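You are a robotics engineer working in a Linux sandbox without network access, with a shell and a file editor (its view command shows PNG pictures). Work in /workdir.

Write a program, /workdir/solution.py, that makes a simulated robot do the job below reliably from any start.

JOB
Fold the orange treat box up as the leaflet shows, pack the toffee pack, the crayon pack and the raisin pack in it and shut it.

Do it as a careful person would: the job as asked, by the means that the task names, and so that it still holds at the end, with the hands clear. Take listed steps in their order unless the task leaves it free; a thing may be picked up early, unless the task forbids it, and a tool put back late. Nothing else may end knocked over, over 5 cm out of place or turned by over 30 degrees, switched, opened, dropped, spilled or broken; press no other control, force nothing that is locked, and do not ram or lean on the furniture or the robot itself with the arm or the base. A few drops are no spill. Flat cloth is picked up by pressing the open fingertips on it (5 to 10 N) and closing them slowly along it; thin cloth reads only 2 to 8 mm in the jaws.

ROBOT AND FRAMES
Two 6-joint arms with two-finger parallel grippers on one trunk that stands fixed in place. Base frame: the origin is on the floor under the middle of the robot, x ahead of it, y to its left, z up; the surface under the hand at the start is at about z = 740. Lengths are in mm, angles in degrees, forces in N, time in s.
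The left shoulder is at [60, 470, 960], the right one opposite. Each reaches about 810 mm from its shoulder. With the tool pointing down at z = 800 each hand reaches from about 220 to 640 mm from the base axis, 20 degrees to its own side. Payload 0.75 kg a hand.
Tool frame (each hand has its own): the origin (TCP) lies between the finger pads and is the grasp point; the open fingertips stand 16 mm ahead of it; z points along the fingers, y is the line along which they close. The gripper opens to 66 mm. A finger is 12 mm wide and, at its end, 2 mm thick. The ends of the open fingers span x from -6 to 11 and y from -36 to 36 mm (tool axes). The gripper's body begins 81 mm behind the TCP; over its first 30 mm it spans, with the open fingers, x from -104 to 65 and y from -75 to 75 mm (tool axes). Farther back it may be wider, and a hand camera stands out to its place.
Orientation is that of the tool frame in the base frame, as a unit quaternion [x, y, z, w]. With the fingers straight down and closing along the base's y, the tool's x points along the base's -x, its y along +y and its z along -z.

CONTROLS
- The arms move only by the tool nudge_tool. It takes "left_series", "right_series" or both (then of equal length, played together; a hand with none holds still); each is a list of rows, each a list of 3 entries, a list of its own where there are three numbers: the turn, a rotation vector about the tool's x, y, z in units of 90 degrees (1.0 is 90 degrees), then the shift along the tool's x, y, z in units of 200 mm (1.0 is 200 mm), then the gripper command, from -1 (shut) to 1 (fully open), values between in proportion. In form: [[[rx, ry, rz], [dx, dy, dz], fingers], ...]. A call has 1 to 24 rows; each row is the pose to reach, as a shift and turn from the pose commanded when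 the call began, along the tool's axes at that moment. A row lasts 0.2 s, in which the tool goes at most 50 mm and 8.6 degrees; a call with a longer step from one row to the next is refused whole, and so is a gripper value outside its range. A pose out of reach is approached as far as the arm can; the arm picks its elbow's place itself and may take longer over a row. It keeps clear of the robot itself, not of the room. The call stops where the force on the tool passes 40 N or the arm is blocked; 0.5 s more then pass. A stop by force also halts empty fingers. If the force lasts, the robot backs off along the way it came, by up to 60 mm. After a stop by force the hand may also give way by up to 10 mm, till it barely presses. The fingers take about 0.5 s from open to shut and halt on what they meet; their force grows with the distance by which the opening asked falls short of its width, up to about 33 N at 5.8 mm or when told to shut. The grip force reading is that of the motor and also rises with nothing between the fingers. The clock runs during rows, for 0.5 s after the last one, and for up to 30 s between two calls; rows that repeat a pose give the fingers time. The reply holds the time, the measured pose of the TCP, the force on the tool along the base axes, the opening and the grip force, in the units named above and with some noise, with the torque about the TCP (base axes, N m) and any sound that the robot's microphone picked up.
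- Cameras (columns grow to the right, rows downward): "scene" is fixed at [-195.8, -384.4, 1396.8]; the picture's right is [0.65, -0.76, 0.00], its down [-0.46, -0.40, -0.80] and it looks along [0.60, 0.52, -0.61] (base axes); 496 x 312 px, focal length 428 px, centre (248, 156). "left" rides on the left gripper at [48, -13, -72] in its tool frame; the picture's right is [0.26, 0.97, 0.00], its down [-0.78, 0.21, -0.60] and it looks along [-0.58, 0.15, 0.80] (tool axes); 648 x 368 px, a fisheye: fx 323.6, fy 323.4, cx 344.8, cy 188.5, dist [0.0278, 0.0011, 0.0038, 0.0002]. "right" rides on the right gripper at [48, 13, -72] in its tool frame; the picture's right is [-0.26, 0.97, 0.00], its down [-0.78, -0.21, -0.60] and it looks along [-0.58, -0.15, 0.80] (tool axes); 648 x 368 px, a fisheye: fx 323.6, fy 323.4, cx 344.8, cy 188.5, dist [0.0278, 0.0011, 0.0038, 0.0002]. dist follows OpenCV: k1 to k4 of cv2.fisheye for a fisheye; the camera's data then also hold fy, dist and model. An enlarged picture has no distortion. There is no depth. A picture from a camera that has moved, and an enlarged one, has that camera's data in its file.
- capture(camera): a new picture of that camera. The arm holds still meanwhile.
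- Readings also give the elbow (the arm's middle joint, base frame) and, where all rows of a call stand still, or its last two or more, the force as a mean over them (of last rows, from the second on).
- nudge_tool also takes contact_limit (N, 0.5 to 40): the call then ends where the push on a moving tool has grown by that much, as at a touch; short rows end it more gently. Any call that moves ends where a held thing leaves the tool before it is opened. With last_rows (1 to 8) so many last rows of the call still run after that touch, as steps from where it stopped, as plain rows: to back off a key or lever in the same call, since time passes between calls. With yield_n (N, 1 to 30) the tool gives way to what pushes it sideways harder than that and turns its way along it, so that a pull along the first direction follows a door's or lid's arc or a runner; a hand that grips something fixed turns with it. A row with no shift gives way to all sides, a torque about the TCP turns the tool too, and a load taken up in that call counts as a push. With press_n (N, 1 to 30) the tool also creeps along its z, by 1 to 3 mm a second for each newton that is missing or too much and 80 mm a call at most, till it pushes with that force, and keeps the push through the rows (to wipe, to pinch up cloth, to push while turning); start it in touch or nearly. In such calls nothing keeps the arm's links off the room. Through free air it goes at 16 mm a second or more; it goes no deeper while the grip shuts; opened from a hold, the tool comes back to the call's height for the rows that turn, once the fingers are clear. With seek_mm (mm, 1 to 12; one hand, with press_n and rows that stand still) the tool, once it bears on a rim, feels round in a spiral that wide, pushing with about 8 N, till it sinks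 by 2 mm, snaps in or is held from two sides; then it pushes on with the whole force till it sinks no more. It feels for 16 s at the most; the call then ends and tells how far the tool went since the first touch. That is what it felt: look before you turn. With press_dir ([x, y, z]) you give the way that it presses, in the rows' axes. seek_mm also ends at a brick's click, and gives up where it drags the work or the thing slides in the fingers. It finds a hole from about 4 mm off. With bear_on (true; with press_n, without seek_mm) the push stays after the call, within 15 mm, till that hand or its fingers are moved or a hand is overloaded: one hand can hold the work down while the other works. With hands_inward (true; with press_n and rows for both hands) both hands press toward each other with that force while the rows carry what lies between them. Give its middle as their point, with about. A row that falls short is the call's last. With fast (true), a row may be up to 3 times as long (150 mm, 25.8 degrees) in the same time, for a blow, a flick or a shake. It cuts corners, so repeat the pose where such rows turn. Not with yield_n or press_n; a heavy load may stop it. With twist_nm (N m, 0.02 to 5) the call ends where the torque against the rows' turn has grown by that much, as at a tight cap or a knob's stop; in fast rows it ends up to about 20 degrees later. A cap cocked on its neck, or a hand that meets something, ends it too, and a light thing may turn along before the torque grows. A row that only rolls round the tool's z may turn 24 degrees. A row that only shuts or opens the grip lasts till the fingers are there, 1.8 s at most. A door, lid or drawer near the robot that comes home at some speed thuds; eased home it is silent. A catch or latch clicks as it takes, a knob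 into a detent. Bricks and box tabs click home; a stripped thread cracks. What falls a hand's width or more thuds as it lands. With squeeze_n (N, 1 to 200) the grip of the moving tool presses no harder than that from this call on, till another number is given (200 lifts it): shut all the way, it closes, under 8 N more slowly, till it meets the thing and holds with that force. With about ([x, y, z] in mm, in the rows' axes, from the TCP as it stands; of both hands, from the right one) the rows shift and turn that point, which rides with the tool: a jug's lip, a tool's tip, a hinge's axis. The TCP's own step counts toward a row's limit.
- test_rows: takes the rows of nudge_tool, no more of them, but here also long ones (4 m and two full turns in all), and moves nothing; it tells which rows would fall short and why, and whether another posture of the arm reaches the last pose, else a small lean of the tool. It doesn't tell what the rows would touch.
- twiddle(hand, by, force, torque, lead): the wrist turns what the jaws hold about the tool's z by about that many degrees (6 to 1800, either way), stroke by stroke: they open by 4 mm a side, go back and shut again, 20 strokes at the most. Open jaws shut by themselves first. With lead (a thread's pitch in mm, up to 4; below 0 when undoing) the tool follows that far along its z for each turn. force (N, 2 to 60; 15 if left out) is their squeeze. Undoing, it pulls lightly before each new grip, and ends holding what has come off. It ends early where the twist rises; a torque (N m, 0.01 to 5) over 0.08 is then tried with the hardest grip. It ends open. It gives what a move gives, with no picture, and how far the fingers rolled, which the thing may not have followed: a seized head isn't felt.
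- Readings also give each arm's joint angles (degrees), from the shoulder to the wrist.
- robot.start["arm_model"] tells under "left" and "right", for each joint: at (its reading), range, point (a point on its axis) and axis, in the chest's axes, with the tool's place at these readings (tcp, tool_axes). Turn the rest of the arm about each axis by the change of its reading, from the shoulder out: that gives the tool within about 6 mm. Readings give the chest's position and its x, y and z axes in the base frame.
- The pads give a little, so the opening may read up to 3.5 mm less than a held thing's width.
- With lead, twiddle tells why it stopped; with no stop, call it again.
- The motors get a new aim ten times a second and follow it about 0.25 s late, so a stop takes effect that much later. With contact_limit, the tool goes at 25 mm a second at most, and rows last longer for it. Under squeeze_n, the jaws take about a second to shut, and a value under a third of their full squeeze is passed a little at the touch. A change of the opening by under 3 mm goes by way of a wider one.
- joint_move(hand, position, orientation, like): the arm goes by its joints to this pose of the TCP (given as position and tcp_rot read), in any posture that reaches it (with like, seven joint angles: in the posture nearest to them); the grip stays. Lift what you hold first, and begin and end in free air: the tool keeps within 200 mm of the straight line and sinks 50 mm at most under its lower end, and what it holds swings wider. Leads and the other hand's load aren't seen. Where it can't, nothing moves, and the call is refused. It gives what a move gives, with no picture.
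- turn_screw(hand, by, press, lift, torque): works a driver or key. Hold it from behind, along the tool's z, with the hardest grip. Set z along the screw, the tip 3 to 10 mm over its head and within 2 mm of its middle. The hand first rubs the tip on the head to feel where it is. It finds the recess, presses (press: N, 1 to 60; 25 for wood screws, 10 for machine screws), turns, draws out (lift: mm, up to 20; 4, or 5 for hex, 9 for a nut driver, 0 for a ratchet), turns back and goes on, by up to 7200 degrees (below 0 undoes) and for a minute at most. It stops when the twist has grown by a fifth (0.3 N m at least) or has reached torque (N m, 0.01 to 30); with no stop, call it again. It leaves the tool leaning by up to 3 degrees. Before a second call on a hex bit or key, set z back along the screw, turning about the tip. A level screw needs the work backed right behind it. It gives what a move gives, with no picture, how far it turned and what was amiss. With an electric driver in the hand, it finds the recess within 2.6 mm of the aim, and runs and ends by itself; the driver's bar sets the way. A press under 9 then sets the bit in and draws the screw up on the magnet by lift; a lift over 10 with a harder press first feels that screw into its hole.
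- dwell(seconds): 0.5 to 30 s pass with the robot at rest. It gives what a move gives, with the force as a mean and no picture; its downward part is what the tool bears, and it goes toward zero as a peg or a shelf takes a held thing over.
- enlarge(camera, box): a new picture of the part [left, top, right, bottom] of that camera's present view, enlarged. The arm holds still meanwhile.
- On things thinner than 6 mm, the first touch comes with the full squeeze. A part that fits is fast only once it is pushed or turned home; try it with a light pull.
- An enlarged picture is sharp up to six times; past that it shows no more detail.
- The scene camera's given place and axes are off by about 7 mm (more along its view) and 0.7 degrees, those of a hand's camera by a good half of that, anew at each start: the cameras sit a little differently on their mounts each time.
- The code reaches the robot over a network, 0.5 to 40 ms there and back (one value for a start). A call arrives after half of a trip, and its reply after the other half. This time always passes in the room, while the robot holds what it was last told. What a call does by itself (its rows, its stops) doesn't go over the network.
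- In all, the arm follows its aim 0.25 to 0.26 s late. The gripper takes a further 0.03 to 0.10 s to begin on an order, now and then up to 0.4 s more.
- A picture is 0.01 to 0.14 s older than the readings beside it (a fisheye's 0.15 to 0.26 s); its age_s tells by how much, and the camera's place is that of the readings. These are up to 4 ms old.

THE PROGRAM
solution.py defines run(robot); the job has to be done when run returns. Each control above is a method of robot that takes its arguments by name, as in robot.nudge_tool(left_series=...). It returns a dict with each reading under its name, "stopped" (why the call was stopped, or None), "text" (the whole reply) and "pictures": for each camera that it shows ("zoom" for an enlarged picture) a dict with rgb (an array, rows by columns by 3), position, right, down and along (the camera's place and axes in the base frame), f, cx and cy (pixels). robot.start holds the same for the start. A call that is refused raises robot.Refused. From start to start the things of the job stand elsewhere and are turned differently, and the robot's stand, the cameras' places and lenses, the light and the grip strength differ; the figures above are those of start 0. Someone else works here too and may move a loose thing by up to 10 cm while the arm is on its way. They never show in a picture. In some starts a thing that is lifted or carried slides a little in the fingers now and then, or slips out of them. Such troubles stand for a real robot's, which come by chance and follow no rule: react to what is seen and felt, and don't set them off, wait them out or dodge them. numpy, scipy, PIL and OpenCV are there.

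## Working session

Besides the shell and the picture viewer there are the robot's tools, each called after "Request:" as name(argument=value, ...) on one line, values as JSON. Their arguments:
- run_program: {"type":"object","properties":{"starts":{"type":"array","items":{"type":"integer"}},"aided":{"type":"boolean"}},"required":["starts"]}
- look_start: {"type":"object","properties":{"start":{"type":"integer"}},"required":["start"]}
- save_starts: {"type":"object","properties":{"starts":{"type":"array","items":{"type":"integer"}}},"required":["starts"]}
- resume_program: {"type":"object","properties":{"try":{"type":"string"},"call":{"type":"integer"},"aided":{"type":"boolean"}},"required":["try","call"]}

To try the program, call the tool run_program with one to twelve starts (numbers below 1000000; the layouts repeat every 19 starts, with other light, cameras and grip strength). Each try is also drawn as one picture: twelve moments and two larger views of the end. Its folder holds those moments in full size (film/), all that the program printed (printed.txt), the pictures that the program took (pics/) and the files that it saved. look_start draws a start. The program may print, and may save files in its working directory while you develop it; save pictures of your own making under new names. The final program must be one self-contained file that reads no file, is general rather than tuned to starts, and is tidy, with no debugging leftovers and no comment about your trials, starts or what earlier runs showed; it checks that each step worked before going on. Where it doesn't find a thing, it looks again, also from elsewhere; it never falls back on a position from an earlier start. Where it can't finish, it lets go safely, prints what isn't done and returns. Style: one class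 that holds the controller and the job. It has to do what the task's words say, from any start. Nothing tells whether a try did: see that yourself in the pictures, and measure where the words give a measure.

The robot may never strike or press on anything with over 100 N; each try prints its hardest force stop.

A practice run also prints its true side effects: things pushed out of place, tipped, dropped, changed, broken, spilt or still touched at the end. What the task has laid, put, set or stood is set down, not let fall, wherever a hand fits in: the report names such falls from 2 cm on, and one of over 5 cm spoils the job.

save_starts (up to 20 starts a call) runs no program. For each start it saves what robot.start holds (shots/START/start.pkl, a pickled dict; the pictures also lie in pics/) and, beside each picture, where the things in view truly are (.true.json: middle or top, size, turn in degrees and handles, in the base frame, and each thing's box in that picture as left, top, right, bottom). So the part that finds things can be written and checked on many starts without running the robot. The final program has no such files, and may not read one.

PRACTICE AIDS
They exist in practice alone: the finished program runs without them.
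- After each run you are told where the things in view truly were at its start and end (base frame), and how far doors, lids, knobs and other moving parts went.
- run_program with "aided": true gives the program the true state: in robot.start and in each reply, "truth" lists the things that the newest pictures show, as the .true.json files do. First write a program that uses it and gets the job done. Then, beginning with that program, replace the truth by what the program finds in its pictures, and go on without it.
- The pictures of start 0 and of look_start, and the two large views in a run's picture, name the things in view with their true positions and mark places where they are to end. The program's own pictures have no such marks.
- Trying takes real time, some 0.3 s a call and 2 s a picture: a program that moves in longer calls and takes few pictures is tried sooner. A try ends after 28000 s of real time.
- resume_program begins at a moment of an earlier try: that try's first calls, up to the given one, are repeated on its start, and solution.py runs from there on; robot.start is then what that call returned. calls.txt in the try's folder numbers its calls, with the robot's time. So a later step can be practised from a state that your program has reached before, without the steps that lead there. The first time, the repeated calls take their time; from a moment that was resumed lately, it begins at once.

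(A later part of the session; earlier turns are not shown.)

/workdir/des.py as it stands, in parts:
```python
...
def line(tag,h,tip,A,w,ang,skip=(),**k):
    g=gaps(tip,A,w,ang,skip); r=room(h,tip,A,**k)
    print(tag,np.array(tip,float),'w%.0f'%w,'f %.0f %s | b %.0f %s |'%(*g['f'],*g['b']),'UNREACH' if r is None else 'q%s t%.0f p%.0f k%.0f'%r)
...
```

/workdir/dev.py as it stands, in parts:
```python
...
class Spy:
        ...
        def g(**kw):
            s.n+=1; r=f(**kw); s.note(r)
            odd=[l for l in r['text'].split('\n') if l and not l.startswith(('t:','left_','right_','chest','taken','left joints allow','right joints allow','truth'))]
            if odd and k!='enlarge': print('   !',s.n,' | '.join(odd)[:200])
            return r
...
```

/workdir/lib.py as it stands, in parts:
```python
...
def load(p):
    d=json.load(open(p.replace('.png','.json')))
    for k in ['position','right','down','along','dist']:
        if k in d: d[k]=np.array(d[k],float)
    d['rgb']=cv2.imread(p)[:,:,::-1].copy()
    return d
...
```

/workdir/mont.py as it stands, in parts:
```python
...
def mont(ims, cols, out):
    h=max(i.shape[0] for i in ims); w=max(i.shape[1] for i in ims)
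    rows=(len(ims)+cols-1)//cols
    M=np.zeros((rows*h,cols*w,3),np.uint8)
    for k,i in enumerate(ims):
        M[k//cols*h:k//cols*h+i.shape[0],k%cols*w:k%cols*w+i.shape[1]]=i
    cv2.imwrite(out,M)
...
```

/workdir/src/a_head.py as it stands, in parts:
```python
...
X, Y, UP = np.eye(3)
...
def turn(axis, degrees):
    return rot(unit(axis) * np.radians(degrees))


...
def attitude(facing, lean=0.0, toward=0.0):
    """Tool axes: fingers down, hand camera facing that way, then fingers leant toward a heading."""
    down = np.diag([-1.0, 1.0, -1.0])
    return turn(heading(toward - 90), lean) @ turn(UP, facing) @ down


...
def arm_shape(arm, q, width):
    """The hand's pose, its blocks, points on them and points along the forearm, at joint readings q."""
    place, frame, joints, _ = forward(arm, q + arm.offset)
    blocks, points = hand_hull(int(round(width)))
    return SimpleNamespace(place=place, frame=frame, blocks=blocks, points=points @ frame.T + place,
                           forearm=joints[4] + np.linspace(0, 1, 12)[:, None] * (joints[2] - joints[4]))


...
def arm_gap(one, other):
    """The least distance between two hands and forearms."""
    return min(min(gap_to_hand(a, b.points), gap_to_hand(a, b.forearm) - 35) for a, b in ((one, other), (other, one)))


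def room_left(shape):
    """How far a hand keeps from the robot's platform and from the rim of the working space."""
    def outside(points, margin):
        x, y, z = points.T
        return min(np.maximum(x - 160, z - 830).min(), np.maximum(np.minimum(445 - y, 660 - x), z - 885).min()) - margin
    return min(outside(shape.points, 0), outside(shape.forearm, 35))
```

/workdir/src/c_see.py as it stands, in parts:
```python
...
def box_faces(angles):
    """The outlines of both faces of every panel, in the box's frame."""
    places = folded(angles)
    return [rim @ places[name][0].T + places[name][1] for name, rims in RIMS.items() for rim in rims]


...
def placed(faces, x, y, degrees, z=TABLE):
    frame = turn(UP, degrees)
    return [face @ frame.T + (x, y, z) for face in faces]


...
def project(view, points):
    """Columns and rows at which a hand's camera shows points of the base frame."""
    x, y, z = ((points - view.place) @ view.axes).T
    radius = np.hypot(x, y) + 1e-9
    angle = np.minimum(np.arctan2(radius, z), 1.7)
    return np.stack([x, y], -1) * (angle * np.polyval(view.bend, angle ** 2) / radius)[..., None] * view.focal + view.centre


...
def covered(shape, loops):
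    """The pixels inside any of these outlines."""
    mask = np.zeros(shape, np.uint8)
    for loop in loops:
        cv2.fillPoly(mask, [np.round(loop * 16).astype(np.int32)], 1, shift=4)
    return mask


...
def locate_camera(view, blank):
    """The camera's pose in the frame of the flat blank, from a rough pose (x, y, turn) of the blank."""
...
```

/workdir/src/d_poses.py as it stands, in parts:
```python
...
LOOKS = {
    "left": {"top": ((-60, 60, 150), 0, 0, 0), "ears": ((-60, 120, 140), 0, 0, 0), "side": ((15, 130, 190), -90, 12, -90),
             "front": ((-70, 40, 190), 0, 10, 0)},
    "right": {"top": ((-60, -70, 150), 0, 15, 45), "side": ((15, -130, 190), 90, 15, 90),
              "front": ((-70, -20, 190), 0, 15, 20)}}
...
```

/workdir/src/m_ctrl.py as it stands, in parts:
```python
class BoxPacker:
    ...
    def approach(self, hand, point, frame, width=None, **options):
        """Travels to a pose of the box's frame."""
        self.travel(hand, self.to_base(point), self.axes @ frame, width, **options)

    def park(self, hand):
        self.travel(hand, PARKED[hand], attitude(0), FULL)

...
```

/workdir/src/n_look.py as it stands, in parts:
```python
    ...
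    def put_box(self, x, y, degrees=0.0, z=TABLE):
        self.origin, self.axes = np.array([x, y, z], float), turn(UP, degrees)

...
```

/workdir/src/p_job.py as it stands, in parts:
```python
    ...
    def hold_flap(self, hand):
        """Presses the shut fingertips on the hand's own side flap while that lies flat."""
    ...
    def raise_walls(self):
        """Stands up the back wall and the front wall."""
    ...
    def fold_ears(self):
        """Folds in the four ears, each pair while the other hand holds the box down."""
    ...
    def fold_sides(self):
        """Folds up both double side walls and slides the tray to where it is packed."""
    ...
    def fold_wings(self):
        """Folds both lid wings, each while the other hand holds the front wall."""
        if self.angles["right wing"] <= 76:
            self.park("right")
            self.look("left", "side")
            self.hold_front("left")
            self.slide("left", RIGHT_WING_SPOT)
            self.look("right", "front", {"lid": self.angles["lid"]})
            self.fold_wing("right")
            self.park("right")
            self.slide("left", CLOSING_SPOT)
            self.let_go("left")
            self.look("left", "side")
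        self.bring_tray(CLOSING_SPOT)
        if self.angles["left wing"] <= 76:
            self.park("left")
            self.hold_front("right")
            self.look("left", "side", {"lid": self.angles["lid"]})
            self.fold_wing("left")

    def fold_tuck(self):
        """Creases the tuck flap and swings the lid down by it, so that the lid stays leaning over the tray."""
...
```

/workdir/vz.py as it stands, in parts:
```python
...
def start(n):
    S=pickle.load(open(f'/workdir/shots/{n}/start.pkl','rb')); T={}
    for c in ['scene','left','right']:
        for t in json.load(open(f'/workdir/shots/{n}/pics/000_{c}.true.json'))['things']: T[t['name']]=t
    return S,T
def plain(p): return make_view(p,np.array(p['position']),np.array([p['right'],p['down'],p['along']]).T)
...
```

```bash
cd /workdir; ls runs/079_start5/pics/*.png | wc -l; python3 - <<'E'
import json
for n in range(19):
    T={}
    for m in (n,n+19):
      for c in ['scene','left','right']:
        for t in json.load(open(f'/workdir/shots/{m}/pics/000_{c}.true.json'))['things']: T[t['name']]=t
    b=T['orange treat box']
    print(n,'box',[round(x) for x in b['centre'][:2]],round(b['yaw']+90),' '.join('%s(%d,%d,%d)'%(k[0],*T[k+' pack']['centre'][:2],(T[k+' pack']['yaw']+180)%180-90) for k in ('crayon','toffee','raisin')),[(k[:12],[round(x) for x in t['centre']],[round(x) for x in t.get('size',[])],round(t.get('yaw',0))) for k,t in T.items() if 'leaflet' in k])
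E
sed -n 1,60p ex/e15.py | cut -c1-200; grep -n "def pinch" -A22 dev_old.py | cut -c1-200 | head -60
```

```text
39
0 box [400, 152] 28 c(388,-91,25) t(276,-139,34) r(421,-159,0) []
1 box [301, 156] 10 c(526,-20,6) t(288,-147,25) r(424,-157,-5) []
2 box [371, 100] 9 c(408,-173,7) t(311,-162,-6) r(524,-33,-3) []
3 box [320, 91] 26 c(524,-23,3) t(257,-163,33) r(493,-107,-11) []
4 box [372, 101] -27 c(360,-141,-6) t(262,-110,-6) r(453,-165,25) []
5 box [399, 89] 2 c(540,-110,-3) t(337,-168,-9) r(519,-186,0) []
6 box [328, 157] 12 c(499,-18,-1) t(278,-51,-27) r(533,-128,37) []
7 box [365, 108] -19 c(421,-116,2) t(254,-112,0) r(532,-90,9) []
8 box [352, 73] -30 c(414,-150,-7) t(312,-162,-10) r(518,-164,-4) []
9 box [369, 139] -15 c(417,-76,-13) t(252,-88,-7) r(502,-163,-3) []
10 box [360, 168] -8 c(266,-131,-26) t(399,-58,25) r(449,-165,20) []
11 box [286, 144] 15 c(485,-4,-9) t(308,-170,12) r(398,-101,-24) []
12 box [370, 160] -31 c(376,-33,-30) t(265,-41,-19) r(449,-144,-15) []
13 box [300, 144] -26 c(499,-55,28) t(253,-137,-12) r(516,-132,24) []
14 box [356, 96] -20 c(405,-117,9) t(309,-141,-22) r(536,-151,17) []
15 box [362, 140] 32 c(347,-158,2) t(264,-43,32) r(516,-125,-6) []
16 box [438, 126] 16 c(462,-114,-17) t(367,-118,-3) r(552,-127,-19) []
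17 box [337, 163] 13 c(469,-44,-13) t(303,-159,1) r(549,-149,26) []
18 box [406, 111] 26 c(472,-165,9) t(359,-102,27) r(488,-102,27) []
def run(robot):
    c=Dev(robot); c.cal5(); c.true_box(); h='left'
    tb=(lambda:None) if MOCK(c) else c.true_box
    drag(c,h,(362,120),0,force=15)
    pinch(c,h,(70,68),90,0,12,8,38); tb()
    pinch(c,h,(-70,68),90,0,12,8,38); tb()
    pinch(c,h,(25,126),90,0,12,8,38); tb()
    c.go(step=30,left=[((60,100,110),fork(-1,1,0,45,up=-1)[1],16),((60,100,110),fork(-1,1,90,38,up=-1)[1]),((70,110,110),fork(1,1,0,45,up=-1)[1])])
    hold(c,'right',(0,-135),attitude(0,40,90),15,via=[((0,-150,150),)],w=0); tb(); c.mark('held')
    crank(c,1); tb(); c.mark('wall1')
    crank(c,-1); tb(); c.mark('walls'); c.shot()
69:def pinch(c,h,xy,out,facing,push=12,sq=8,top=45):
70-    a=lambda z:(xy[0],xy[1],z); G=lambda *r,**k:c.go(**k,**{h:list(r)})
71-    G(pin(a(60),out,facing,-2.6,66),pin(a(10),out,facing,-2.6,66),step=30,exact=True)
72-    G(pin(a(3),out,facing,-2.6,66),step=3,hold=1); G(pin(a(3),out,facing,-2.6,60),step=3,hold=1)
73-    c.arms[h].push=-push*UP*(not MOCK(c)); G(pin(a(3.5),out,facing,-2.6,60),step=3)
74-    c.options=dict(squeeze_n=sq); G(pin(a(3.5),out,facing,-2.6,57,40),step=6,hold=1); rep(c,'squeeze',h)
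75-    G(*[pin(a(3.5+t/25),out,facing,t,57.5-t*t/420,36) for t in np.linspace(0,top,10)],step=12); rep(c,'tilted',h)
76-    c.arms[h].push=np.zeros(3); w=57.5-top*top/420
77-    G(pin(a(9),out,facing,top,w,36),pin(a(12),out,facing,top,66,66),step=6,hold=1)
78-    G(pin(a(60),out,facing,top*.6,66,66),step=20); rep(c,'away',h)
79-def arc(hinge,out,r,deg,off=0):
80-    a=np.radians(deg); u=heading(out)*np.cos(a)+UP*np.sin(a); n=heading(out)*np.sin(a)-UP*np.cos(a)
81-    return np.array(hinge,float)+u*r+n*off
82-def drag(c,h,goal,th,at=(0,20),force=10):
83-    G=lambda *r,**k:c.go(**k,**{h:list(r)}); A=attitude(0)
84-    G(((*at,60),A,66),((*at,10),),step=30,exact=True); G(((*at,4),),step=3,hold=1)
85-    c.arms[h].push=-force*UP*(not MOCK(c)); G(((*at,3),),step=3); rep(c,"pressed",h)
86-    p=c.to_box(c.pose(h)[0]); p[2]=3
87-    c.origin=np.array([*goal,TABLE]); c.axes=turn(UP,th)
88-    G((p,A),step=6,hold=1); rep(c,'dragged',h)
89-    c.arms[h].push=np.zeros(3); G((p+[0,0,4],),(p+[0,0,50],),step=10); rep(c,'up',h)
90-    if not MOCK(c): c.true_box()
91-def hold(c,h,xy,A,force=12,via=(),w=66):
--
98:def pinch2(c,h,edge,out,facing,push=15,sq=10,top=40):
99-    xy=np.array(edge)-heading(out)[:2]*61.5
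100-    a=lambda z:(xy[0],xy[1],z); G=lambda *r,**k:c.go(**k,**{h:list(r)})
101-    G(pin(a(60),out,facing,-2.6,66),pin(a(10),out,facing,-2.6,66),step=30,exact=True)
102-    G(pin(a(3),out,facing,-2.6,66),step=3,hold=1); G(pin(a(3),out,facing,-2.6,57),step=2,hold=1); rep(c,'closed',h)
103-    c.arms[h].push=-push*UP*(not MOCK(c)); G(pin(a(3.5),out,facing,-2.6,57),step=3)
104-    c.options=dict(squeeze_n=sq); G(pin(a(3.5),out,facing,-2.6,55,40),step=6,hold=1); rep(c,'squeeze',h)
105-    w0=55 if MOCK(c) else c.reply[h+'_grip_width']
106-    G(*[pin(a(3.5+t/25),out,facing,t,w0-t*t/450,40) for t in np.linspace(0,top,10)],step=12,hold=3); rep(c,'tilted',h)
107-    c.arms[h].push=np.zeros(3); w=w0-top*top/450
108-    G(pin(a(8),out,facing,top,w,40),pin(a(10),out,facing,top,66,66),step=6,hold=1)
109-    G(pin(a(60),out,facing,top*.6,66,66),step=20); rep(c,'away',h)
110-def fork(e,sg,phi,L=48,az=0,s0=25,u0=29,back=12,up=1):
111-    """tip point and frame for holding the ear of wall e on side sg."""
112-    p=np.radians(phi); Lr=np.radians(L); a=np.radians(az)
113-    h=np.array([e*np.cos(p),0,np.sin(p)]); n=np.array([-e*np.sin(p),0,np.cos(p)]); Y=np.array([0,sg,0.])
114-    d=(-Y*np.cos(a)+np.array([np.sin(a),0,0]))*np.sin(Lr)-UP*np.cos(Lr); b=np.arctan((d@n)/(d@Y))
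115-    u=Y*np.cos(b)+n*np.sin(b); m=-Y*np.sin(b)+n*np.cos(b)
116-    x=np.cross(m,d)
117-    if x@h*up>0: x,m=-x,-m
118-    return np.array([e*51.5,sg*80,1.5])+s0*h+u0*u+d*back, np.c_[x,m,d]
119-def crank(c,e,top=170,h='left',dwell=0):
120-    fk=lambda a:fork(e,1,a,np.interp(a,(0,60,120,170),(45,38,38,45)),np.interp(a,(60,140),(0,-14*(e<0))),up=-1)
```

```bash
cd /workdir; ls runs/079_start5/pics/*.png | xargs -n1 basename | tr '\n' ' '; cat mont.py; cat vz.py | head -40
```

```text
000_left.png 000_right.png 000_scene.png 005_left.png 009_left.png 012_left.png 014_left.png 017_left.png 020_left.png 024_left.png 029_right.png 032_right.png 034_right.png 037_right.png 039_right.png 043_right.png 045_right.png 050_right.png 052_right.png 072_left.png 085_left.png 096_left.png 126_left.png 152_left.png 165_left.png 175_left.png 196_left.png 217_left.png 231_left.png 243_left.png 253_left.png 263_left.png 275_left.png 283_left.png 294_left.png 306_left.png 316_left.png 328_left.png 339_left.png import sys, cv2, numpy as np, pickle
def mont(ims, cols, out):
    h=max(i.shape[0] for i in ims); w=max(i.shape[1] for i in ims)
    rows=(len(ims)+cols-1)//cols
    M=np.zeros((rows*h,cols*w,3),np.uint8)
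    for k,i in enumerate(ims):
        M[k//cols*h:k//cols*h+i.shape[0],k%cols*w:k%cols*w+i.shape[1]]=i
    cv2.imwrite(out,M)
if __name__=='__main__':
    out=sys.argv[1]; cols=int(sys.argv[2]); sc=float(sys.argv[3])
    ims=[]
    for p in sys.argv[4:]:
        i=cv2.imread(p); i=cv2.resize(i,None,fx=sc,fy=sc,interpolation=cv2.INTER_AREA if sc<1 else cv2.INTER_CUBIC)
        cv2.putText(i,p[-24:],(3,12),0,0.4,(0,255,0),1)
        ims.append(i)
    mont(ims,cols,out)
import pickle,json,glob,time,sys,numpy as np,cv2
from mont import mont
for f in ('a_head','b_box','c_see'): exec(open('/workdir/src/%s.py'%f).read())
np.set_printoptions(precision=1,suppress=True,linewidth=200)
def start(n):
    S=pickle.load(open(f'/workdir/shots/{n}/start.pkl','rb')); T={}
    for c in ['scene','left','right']:
        for t in json.load(open(f'/workdir/shots/{n}/pics/000_{c}.true.json'))['things']: T[t['name']]=t
    return S,T
def plain(p): return make_view(p,np.array(p['position']),np.array([p['right'],p['down'],p['along']]).T)
def show(view,ev,loops,tag='',reach=3):
    im=view.rgb[...,::-1].astype(np.uint8).copy()
    if ev is not None: im[ev==0]=im[ev==0]//2+np.array([60,0,60],np.uint8)
    if loops is not None:
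        m=covered(im.shape[:2],loops); cv2.drawContours(im,cv2.findContours(m,cv2.RETR_LIST,cv2.CHAIN_APPROX_NONE)[0],-1,(255,0,0),1)
        for p in match_outline(ev,loops,reach)[2]: cv2.circle(im,tuple(np.round(p).astype(int).tolist()),1,(0,255,0),-1)
    cv2.putText(im,tag,(4,16),0,.55,(0,255,255),2); return im
```

```bash
cd /workdir; rm -f v/a.png; python3 mont.py v/a.png 2 1 runs/079_start5/pics/{039,043,045,037}_right.png; python3 - <<'E'
import cv2
a=cv2.imread('/workdir/v/a.png'); s=[cv2.resize(cv2.imread(f'/workdir/shots/{n}/pics/000_scene.png'),(648,408)) for n in (0,5)]
import numpy as np
cv2.imwrite('/workdir/v/a.png',np.vstack([a,np.hstack(s)]))
E
```

```text
(no output)
```

View /workdir/v/a.png

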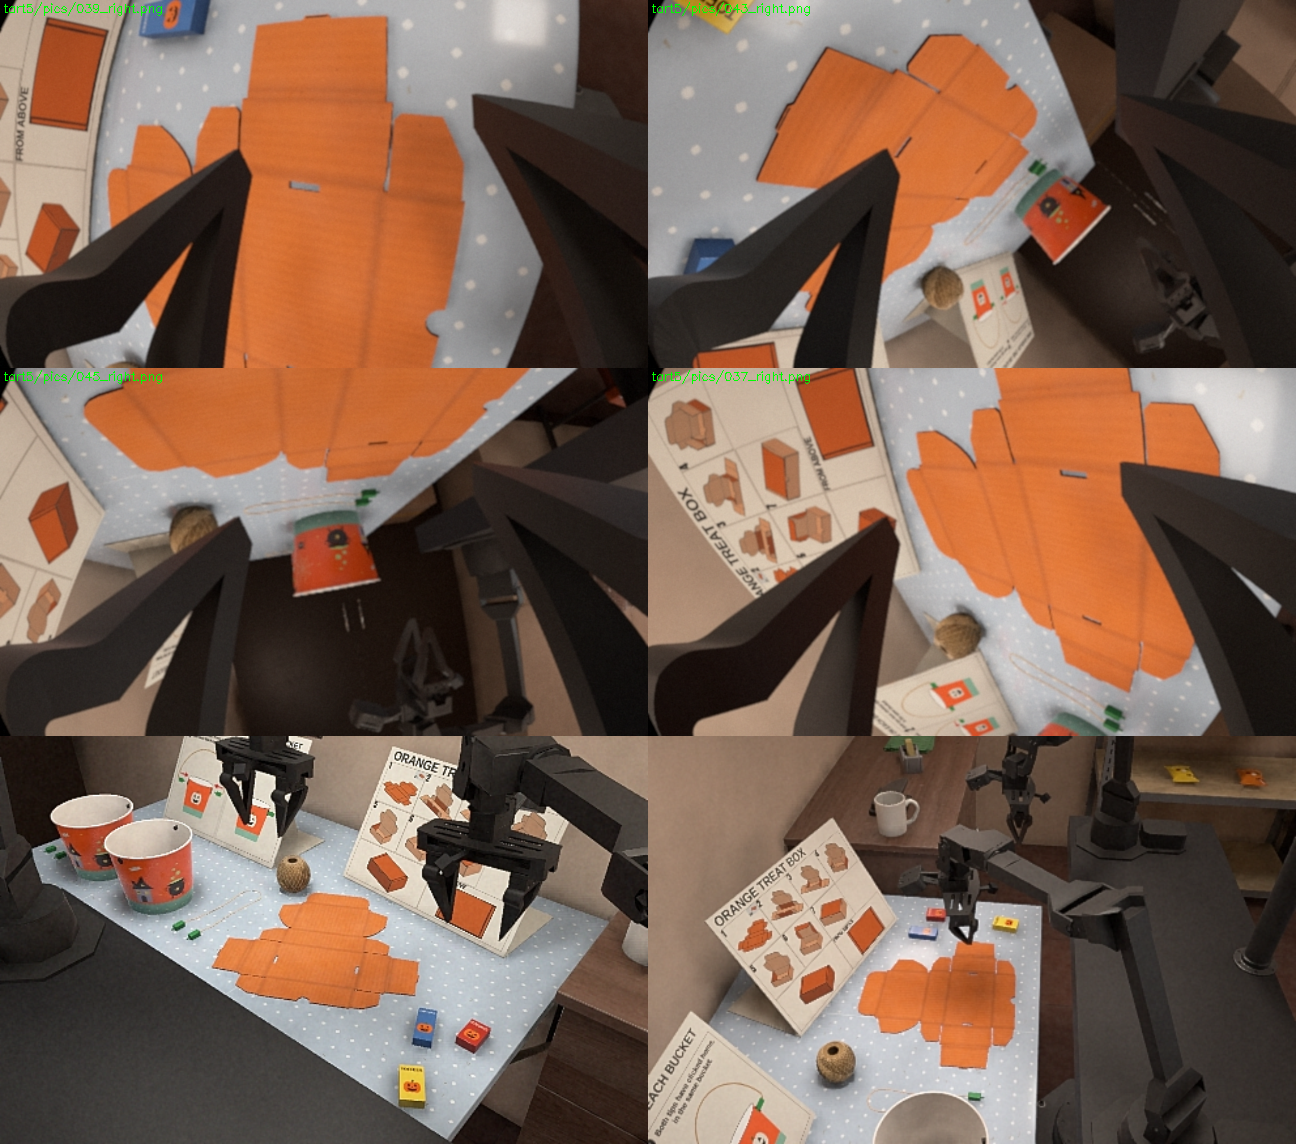

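```bash
cd /workdir; python3 - <<'E'
from vz import *
def ray(S,px,z):
    p=S['pictures']['scene']; d=np.array(p['along'])+np.array(p['right'])*(px[0]/1.3065-p['cx'])/p['f']+np.array(p['down'])*((px[1]-736)/1.3077-p['cy'])/p['f']
    o=np.array(p['position']); return o+d*(z-o[2])/d[2]
S,_=start(0)
for n,px,z in (('leaf l',(345,875),740),('leaf r',(503,955),740),('cab',(556,995),880),('cab far',(620,935),880),('cab front',(648,1040),880),('table corner',(450,1140),740),('table far r',(614,928),740),('twine',(293,875),776)): print(0,n,ray(S,px,z))
S,_=start(5)
for n,px,z in (('leaf l',(800,1035),740),('leaf r',(900,910),740),('cab',(955,853),880),('cab far',(785,838),880),('cab front',(962,740),880),('table corner',(1040,905),740),('twine',(836,1060),776),('leaf top l',(705,920),940),('leaf top r',(835,820),940)): print(5,n,ray(S,(px[0]-648,px[1]),z))
ims=[cv2.resize(cv2.imread(f'/workdir/shots/{n}/pics/000_scene.png'),None,fx=.66,fy=.66,interpolation=cv2.INTER_AREA) for n in range(19)]
for n,i in enumerate(ims): cv2.putText(i,str(n),(4,16),0,.6,(0,255,0),2)
mont(ims,4,'v/a.png')
E
```

```text
0 leaf l [675.6 302.8 740. ]
0 leaf r [ 642.  -105.3  740. ]
0 cab [ 430.6 -258.7  880. ]
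0 cab far [ 626.8 -279.1  880. ]
0 cab front [ 425.7 -377.6  880. ]
0 table corner [ 236.8 -231.2  740. ]
0 table far r [ 866.  -233.7  740. ]
0 twine [554.4 350.4 776. ]
5 leaf l [758.1 232.9 740. ]
5 leaf r [ 646.9 -204.2  740. ]
5 cab [ 508.8 -279.4  880. ]
5 cab far [ 966.4 -293.2  880. ]
5 cab front [  596.7 -1010.6   880. ]
5 table corner [ 281.4 -273.8  740. ]
5 twine [650.3 309.6 776. ]
5 leaf top l [955.5 125.6 940. ]
5 leaf top r [ 821.8 -300.1  940. ]
```

View /workdir/v/a.png

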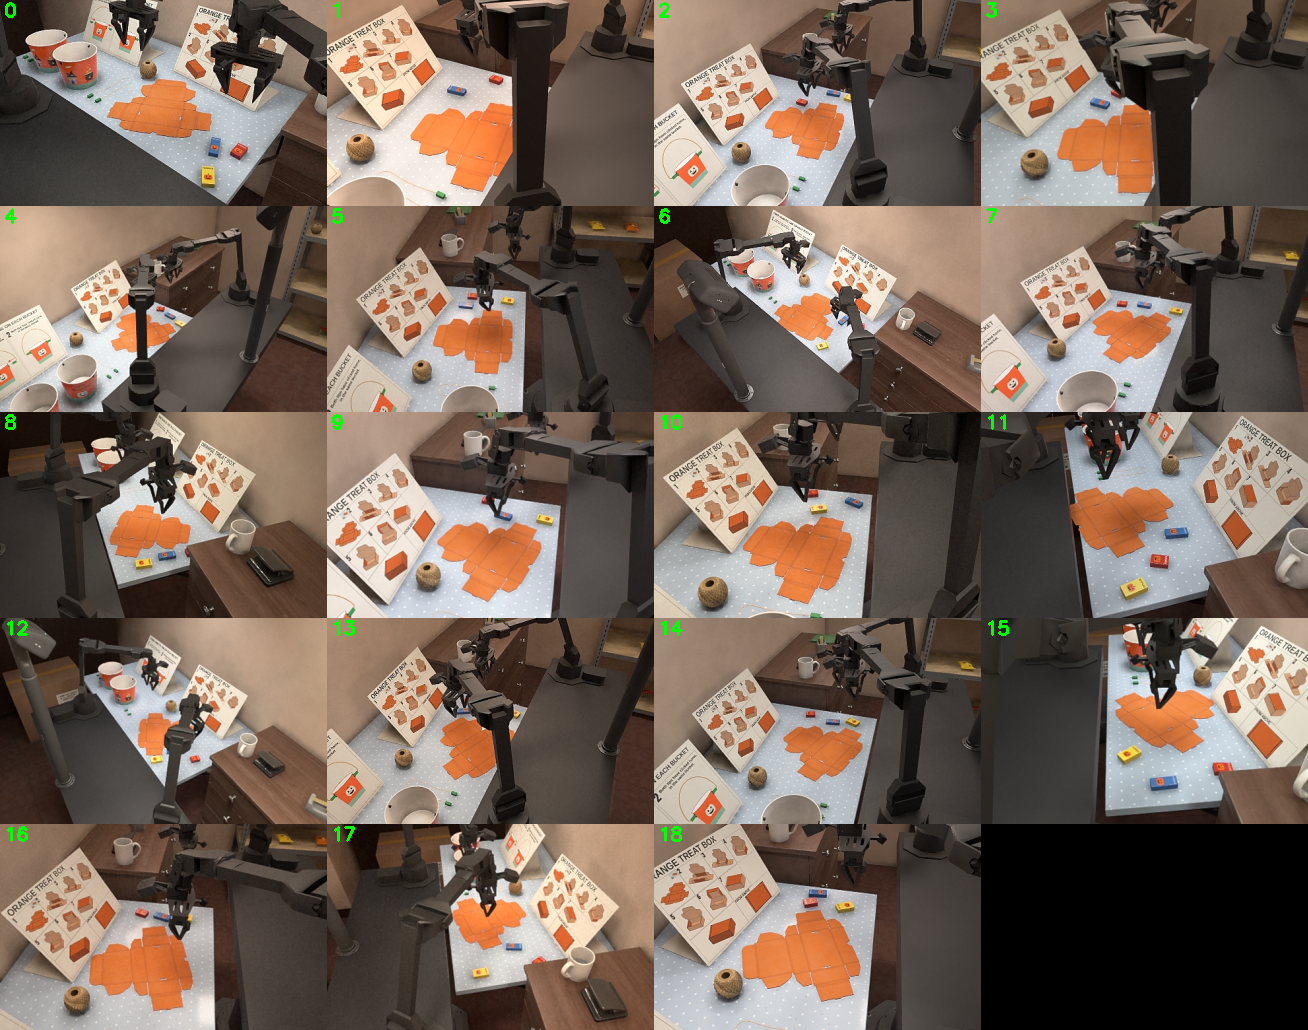

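```bash
cd /workdir; python3 - <<'E'
from vz import *
ims=[]
xs=np.arange(760,199,-2.); ys=np.arange(480,-301,-2.5)
G=np.stack(np.meshgrid(xs,ys,indexing='ij'),-1); P=np.concatenate([G,np.full(G.shape[:2]+(1,),740.)],-1)
for n in range(19):
    S,T=start(n); b=T['orange treat box']; tb=np.array([*b['centre'][:2],b['yaw']+90]); v=plain(S['pictures']['left'])
    f=locate_camera(v,np.array([360,125,0.])); R=turn(UP,tb[2]); v.place=R@f.place+(*tb[:2],740); v.axes=R@f.axes
    px=project(v,P.reshape(-1,3)).reshape(*G.shape).astype(np.float32)
    im=cv2.remap(v.rgb[...,::-1].astype(np.uint8),px[...,0],px[...,1],cv2.INTER_LINEAR)
    to=lambda x,y:(int((480-y)/2.5),int((760-x)/2))
    for x in (600,620,640): cv2.line(im,to(x,480),to(x,440),(0,255,0),1); cv2.line(im,to(x,-260),to(x,-300),(0,255,0),1)
    m=covered(im.shape[:2],[np.c_[(480-f[:,1])/2.5,(760-f[:,0])/2] for f in placed(box_faces({}),378,112,0)])
    cv2.drawContours(im,cv2.findContours(m,cv2.RETR_EXTERNAL,cv2.CHAIN_APPROX_NONE)[0],-1,(255,0,0),1)
    cv2.putText(im,str(n),(4,16),0,.6,(0,255,0),2); ims.append(im)
mont(ims,5,'v/a.png')
E
```

```text
(no output)
```

View /workdir/v/a.png

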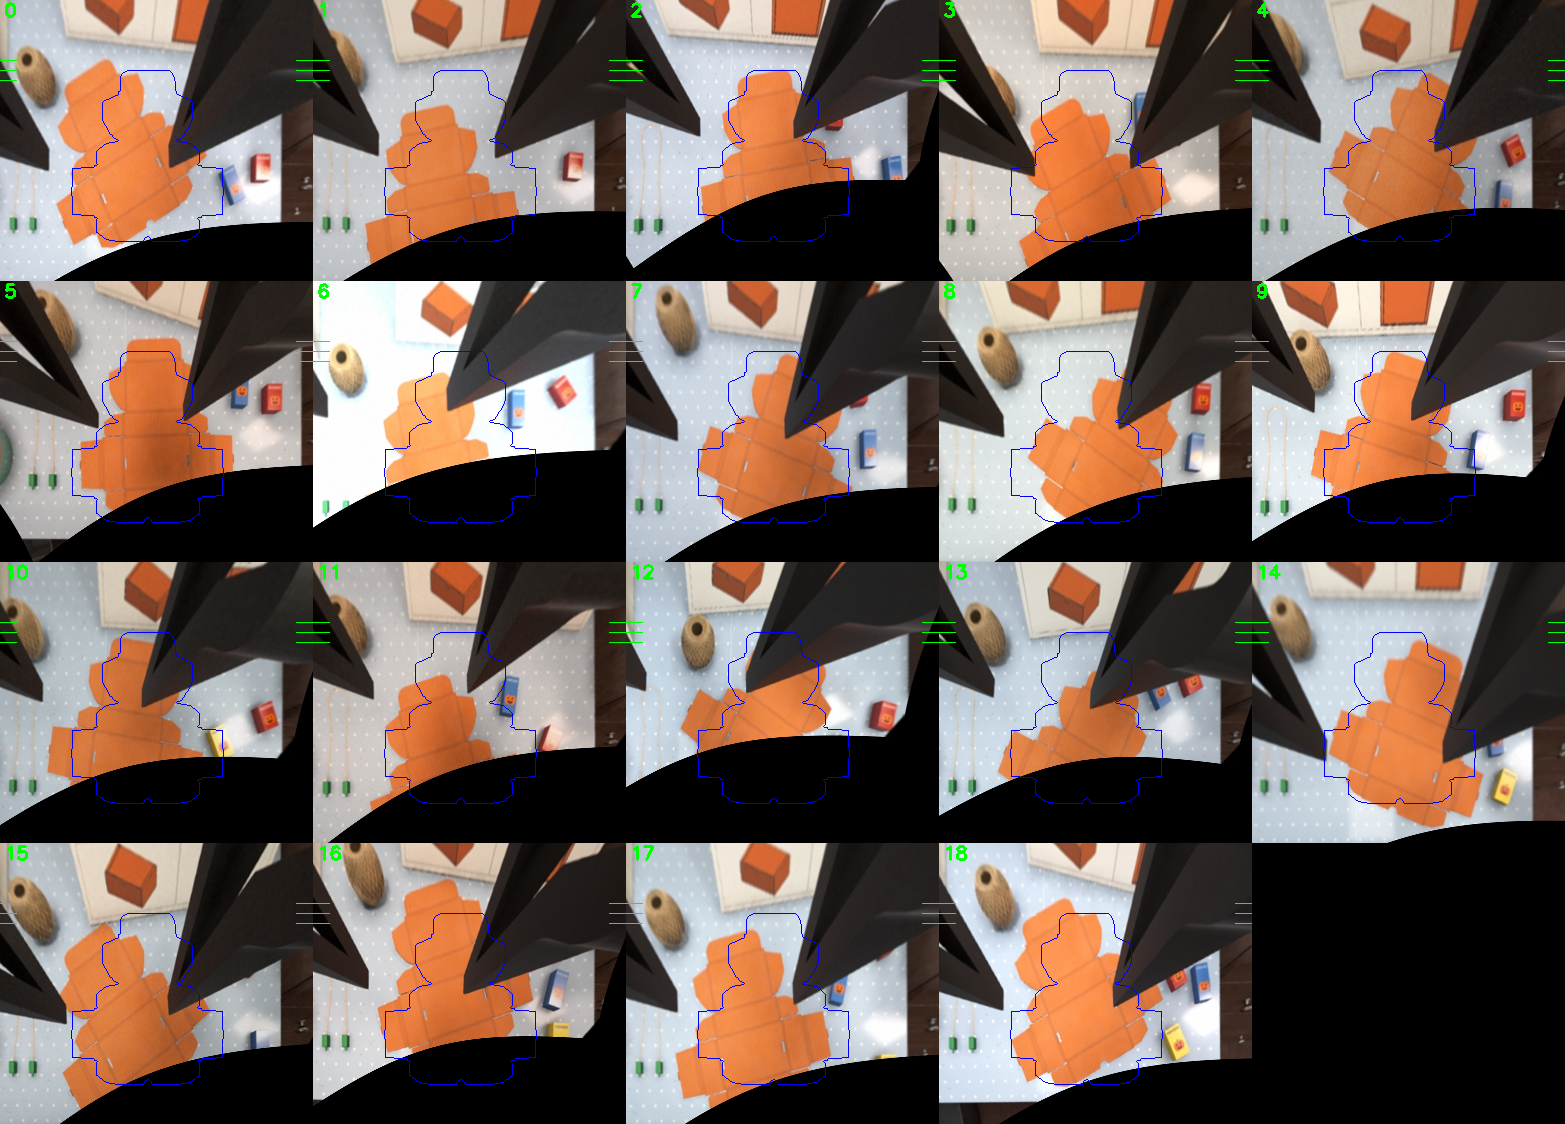

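```bash
cd /workdir; cat > tol.py <<'E'
"""Least room, gap and joint margins of each step for displaced box poses (no vision)."""
import sys,os,pickle,io,contextlib,collections,numpy as np
import mock; from mock import G,g,Mock
np.set_printoptions(precision=0,suppress=True,linewidth=200)
class M(Mock):
    def nudge_tool(s,**kw):
        n=len(s.qlog)
        with contextlib.redirect_stdout(io.StringIO()): r=super().nudge_tool(**kw)
        w=s.dev.where; w=w.split(':')[0] if not w.startswith(('travel','settle','grip','insist')) else w.split('<')[1]; q=dict(s.last)
        for h,x in s.qlog[n:]:
            q[h]=x; S={k:g.arm_shape(s.arms[k],q[k],s.w[k]) for k in q}; P=S[h].points
            plat=np.maximum(P[:,0]-160,P[:,2]-830).min(); lim=np.degrees(min((x-g.JOINT_LOW).min(),(g.JOINT_HIGH-x).min()))
            e=s.res.setdefault(w+' '+h[0],[99]*5); e[:]=np.minimum(e,[plat,g.room_left(S[h]),g.arm_gap(*S.values()),lim,np.degrees(x[4])])
        s.last=dict(s.q); return r
def trial(step,pose,angles,hold=None):
    m=M(5); m.res={}; m.last=dict(m.q); c=G['Dev'](m); c.put_box(*pose); c.angles.update(angles)
    def look(hand,pose=None,expect=None):
        c.angles.update(expect or {})
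        if pose: p,*a=g.LOOKS[hand][pose]; c.approach(hand,p,g.attitude(*a),66,hold=2)
    c.look=look; c.drag_to=c.bring_tray=lambda *a:None; c.park('left'); c.park('right')
    if hold: hold(c)
    m.res={}
    try: step(c)
    except g.Setback as e: m.res['FAIL '+str(e)]=[-99]*5
    return m.res
W={'back':78,'front':80}; E={**W,**{k:82 for k in g.HINGES if k.endswith('ear')}}
STEPS=dict(walls=(lambda c:c.raise_walls(),{},None),ears=(lambda c:c.fold_ears(),W,lambda c:c.hold_flap('right')),
 sides=(lambda c:c.fold_sides(),{**E,'front':70},lambda c:c.hold_flap('left')),
 wings=(lambda c:c.fold_wings(),g.TRAY,None),tuck=(lambda c:c.fold_tuck(),{**g.TRAY,'left wing':84,'right wing':84},None),
 shut=(lambda c:c.shut(),{**g.TRAY,'left wing':84,'right wing':84,'back':90,'lid':30,'tuck':48},None))
if __name__=='__main__':
    step,ang,hold=STEPS[sys.argv[1]]; print('platform room gap limit q5')
    for a in sys.argv[2:]:
        r=trial(step,[float(v) for v in a.split(',')],ang,hold)
        print(a,' | '.join('%s %s'%(k,np.array(v)) for k,v in r.items() if np.any(np.array(v)<[20,5,10,4,8])))
E
(python3 tol.py ears 370.7,102,8.2 362,112,0 350,100,5 350,100,-5 372,124,5 372,124,-5 > /tmp/e.txt; python3 tol.py sides 362,112,0 350,100,5 350,100,-5 372,124,5 372,124,-5 >> /tmp/e.txt) & python3 tol.py walls 362,112,0 350,100,5 350,100,-5 372,124,5 372,124,-5; wait; cat /tmp/e.txt
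```

```text
platform room gap limit q5
platform room gap limit q5
platform room gap limit q5Traceback (most recent call last):
  File "/workdir/tol.py", line 34, in <module>
    r=trial(step,[float(v) for v in a.split(',')],ang,hold)
  File "/workdir/tol.py", line 20, in trial
    c.look=look; c.drag_to=c.bring_tray=lambda *a:None; c.park('left'); c.park('right')
                                                        ~~~~~~^^^^^^^^
  File "/workdir/solution.py", line 835, in park
    self.travel(hand, PARKED[hand], attitude(0), FULL)
    ~~~~~~~~~~~^^^^^^^^^^^^^^^^^^^^^^^^^^^^^^^^^^^^^^^
  File "/workdir/solution.py", line 828, in travel
    self.follow({hand: path}, hold=hold)
    ~~~~~~~~~~~^^^^^^^^^^^^^^^^^^^^^^^^^
  File "/workdir/solution.py", line 1622, in follow
    try: super().follow(paths,**k)
         ~~~~~~~~~~~~~~^^^^^^^^^^^
  File "/workdir/solution.py", line 730, in follow
    self.send(tracks)
    ~~~~~~~~~^^^^^^^^
  File "/workdir/solution.py", line 693, in send
    self.take_reply(self.robot.nudge_tool(**series, **self.options))
                    ~~~~~~~~~~~~~~~~~~~~~^^^^^^^^^^^^^^^^^^^^^^^^^^
  File "/workdir/solution.py", line 1591, in g
    s.n+=1; r=f(**kw); s.note(r)
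              ~^^^^^^
  File "/workdir/tol.py", line 8, in nudge_tool
    with contextlib.redirect_stdout(io.StringIO()): r=super().nudge_tool(**kw)
                                                      ~~~~~~~~~~~~~~~~~~^^^^^^
  File "/workdir/mock.py", line 23, in nudge_tool
    H=[h for h in s.q if kw.get(h+'_series') is not None]; base={h:g.forward(s.arms[h],s.c[h])[:2] for h in H}; d=s.dev
                                                                                                                  ^^^^^
AttributeError: 'M' object has no attribute 'dev'
Traceback (most recent call last):
  File "/workdir/tol.py", line 34, in <module>
    r=trial(step,[float(v) for v in a.split(',')],ang,hold)
  File "/workdir/tol.py", line 20, in trial
    c.look=look; c.drag_to=c.bring_tray=lambda *a:None; c.park('left'); c.park('right')
                                                        ~~~~~~^^^^^^^^
  File "/workdir/solution.py", line 835, in park
    self.travel(hand, PARKED[hand], attitude(0), FULL)
    ~~~~~~~~~~~^^^^^^^^^^^^^^^^^^^^^^^^^^^^^^^^^^^^^^^
  File "/workdir/solution.py", line 828, in travel
    self.follow({hand: path}, hold=hold)
    ~~~~~~~~~~~^^^^^^^^^^^^^^^^^^^^^^^^^
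  File "/workdir/solution.py", line 1622, in follow
    try: super().follow(paths,**k)
         ~~~~~~~~~~~~~~^^^^^^^^^^^
  File "/workdir/solution.py", line 730, in follow
    self.send(tracks)
    ~~~~~~~~~^^^^^^^^
  File "/workdir/solution.py", line 693, in send
    self.take_reply(self.robot.nudge_tool(**series, **self.options))
                    ~~~~~~~~~~~~~~~~~~~~~^^^^^^^^^^^^^^^^^^^^^^^^^^
  File "/workdir/solution.py", line 1591, in g
    s.n+=1; r=f(**kw); s.note(r)
              ~^^^^^^
  File "/workdir/tol.py", line 8, in nudge_tool
    with contextlib.redirect_stdout(io.StringIO()): r=super().nudge_tool(**kw)
                                                      ~~~~~~~~~~~~~~~~~~^^^^^^
  File "/workdir/mock.py", line 23, in nudge_tool
    H=[h for h in s.q if kw.get(h+'_series') is not None]; base={h:g.forward(s.arms[h],s.c[h])[:2] for h in H}; d=s.dev
                                                                                                                  ^^^^^
AttributeError: 'M' object has no attribute 'dev'
Traceback (most recent call last):
  File "/workdir/tol.py", line 34, in <module>
    r=trial(step,[float(v) for v in a.split(',')],ang,hold)
  File "/workdir/tol.py", line 20, in trial
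    c.look=look; c.drag_to=c.bring_tray=lambda *a:None; c.park('left'); c.park('right')
                                                        ~~~~~~^^^^^^^^
  File "/workdir/solution.py", line 835, in park
    self.travel(hand, PARKED[hand], attitude(0), FULL)
    ~~~~~~~~~~~^^^^^^^^^^^^^^^^^^^^^^^^^^^^^^^^^^^^^^^
  File "/workdir/solution.py", line 828, in travel
    self.follow({hand: path}, hold=hold)
    ~~~~~~~~~~~^^^^^^^^^^^^^^^^^^^^^^^^^
  File "/workdir/solution.py", line 1622, in follow
    try: super().follow(paths,**k)
         ~~~~~~~~~~~~~~^^^^^^^^^^^
  File "/workdir/solution.py", line 730, in follow
    self.send(tracks)
    ~~~~~~~~~^^^^^^^^
  File "/workdir/solution.py", line 693, in send
    self.take_reply(self.robot.nudge_tool(**series, **self.options))
                    ~~~~~~~~~~~~~~~~~~~~~^^^^^^^^^^^^^^^^^^^^^^^^^^
  File "/workdir/solution.py", line 1591, in g
    s.n+=1; r=f(**kw); s.note(r)
              ~^^^^^^
  File "/workdir/tol.py", line 8, in nudge_tool
    with contextlib.redirect_stdout(io.StringIO()): r=super().nudge_tool(**kw)
                                                      ~~~~~~~~~~~~~~~~~~^^^^^^
  File "/workdir/mock.py", line 23, in nudge_tool
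    H=[h for h in s.q if kw.get(h+'_series') is not None]; base={h:g.forward(s.arms[h],s.c[h])[:2] for h in H}; d=s.dev
                                                                                                                  ^^^^^
AttributeError: 'M' object has no attribute 'dev'
```

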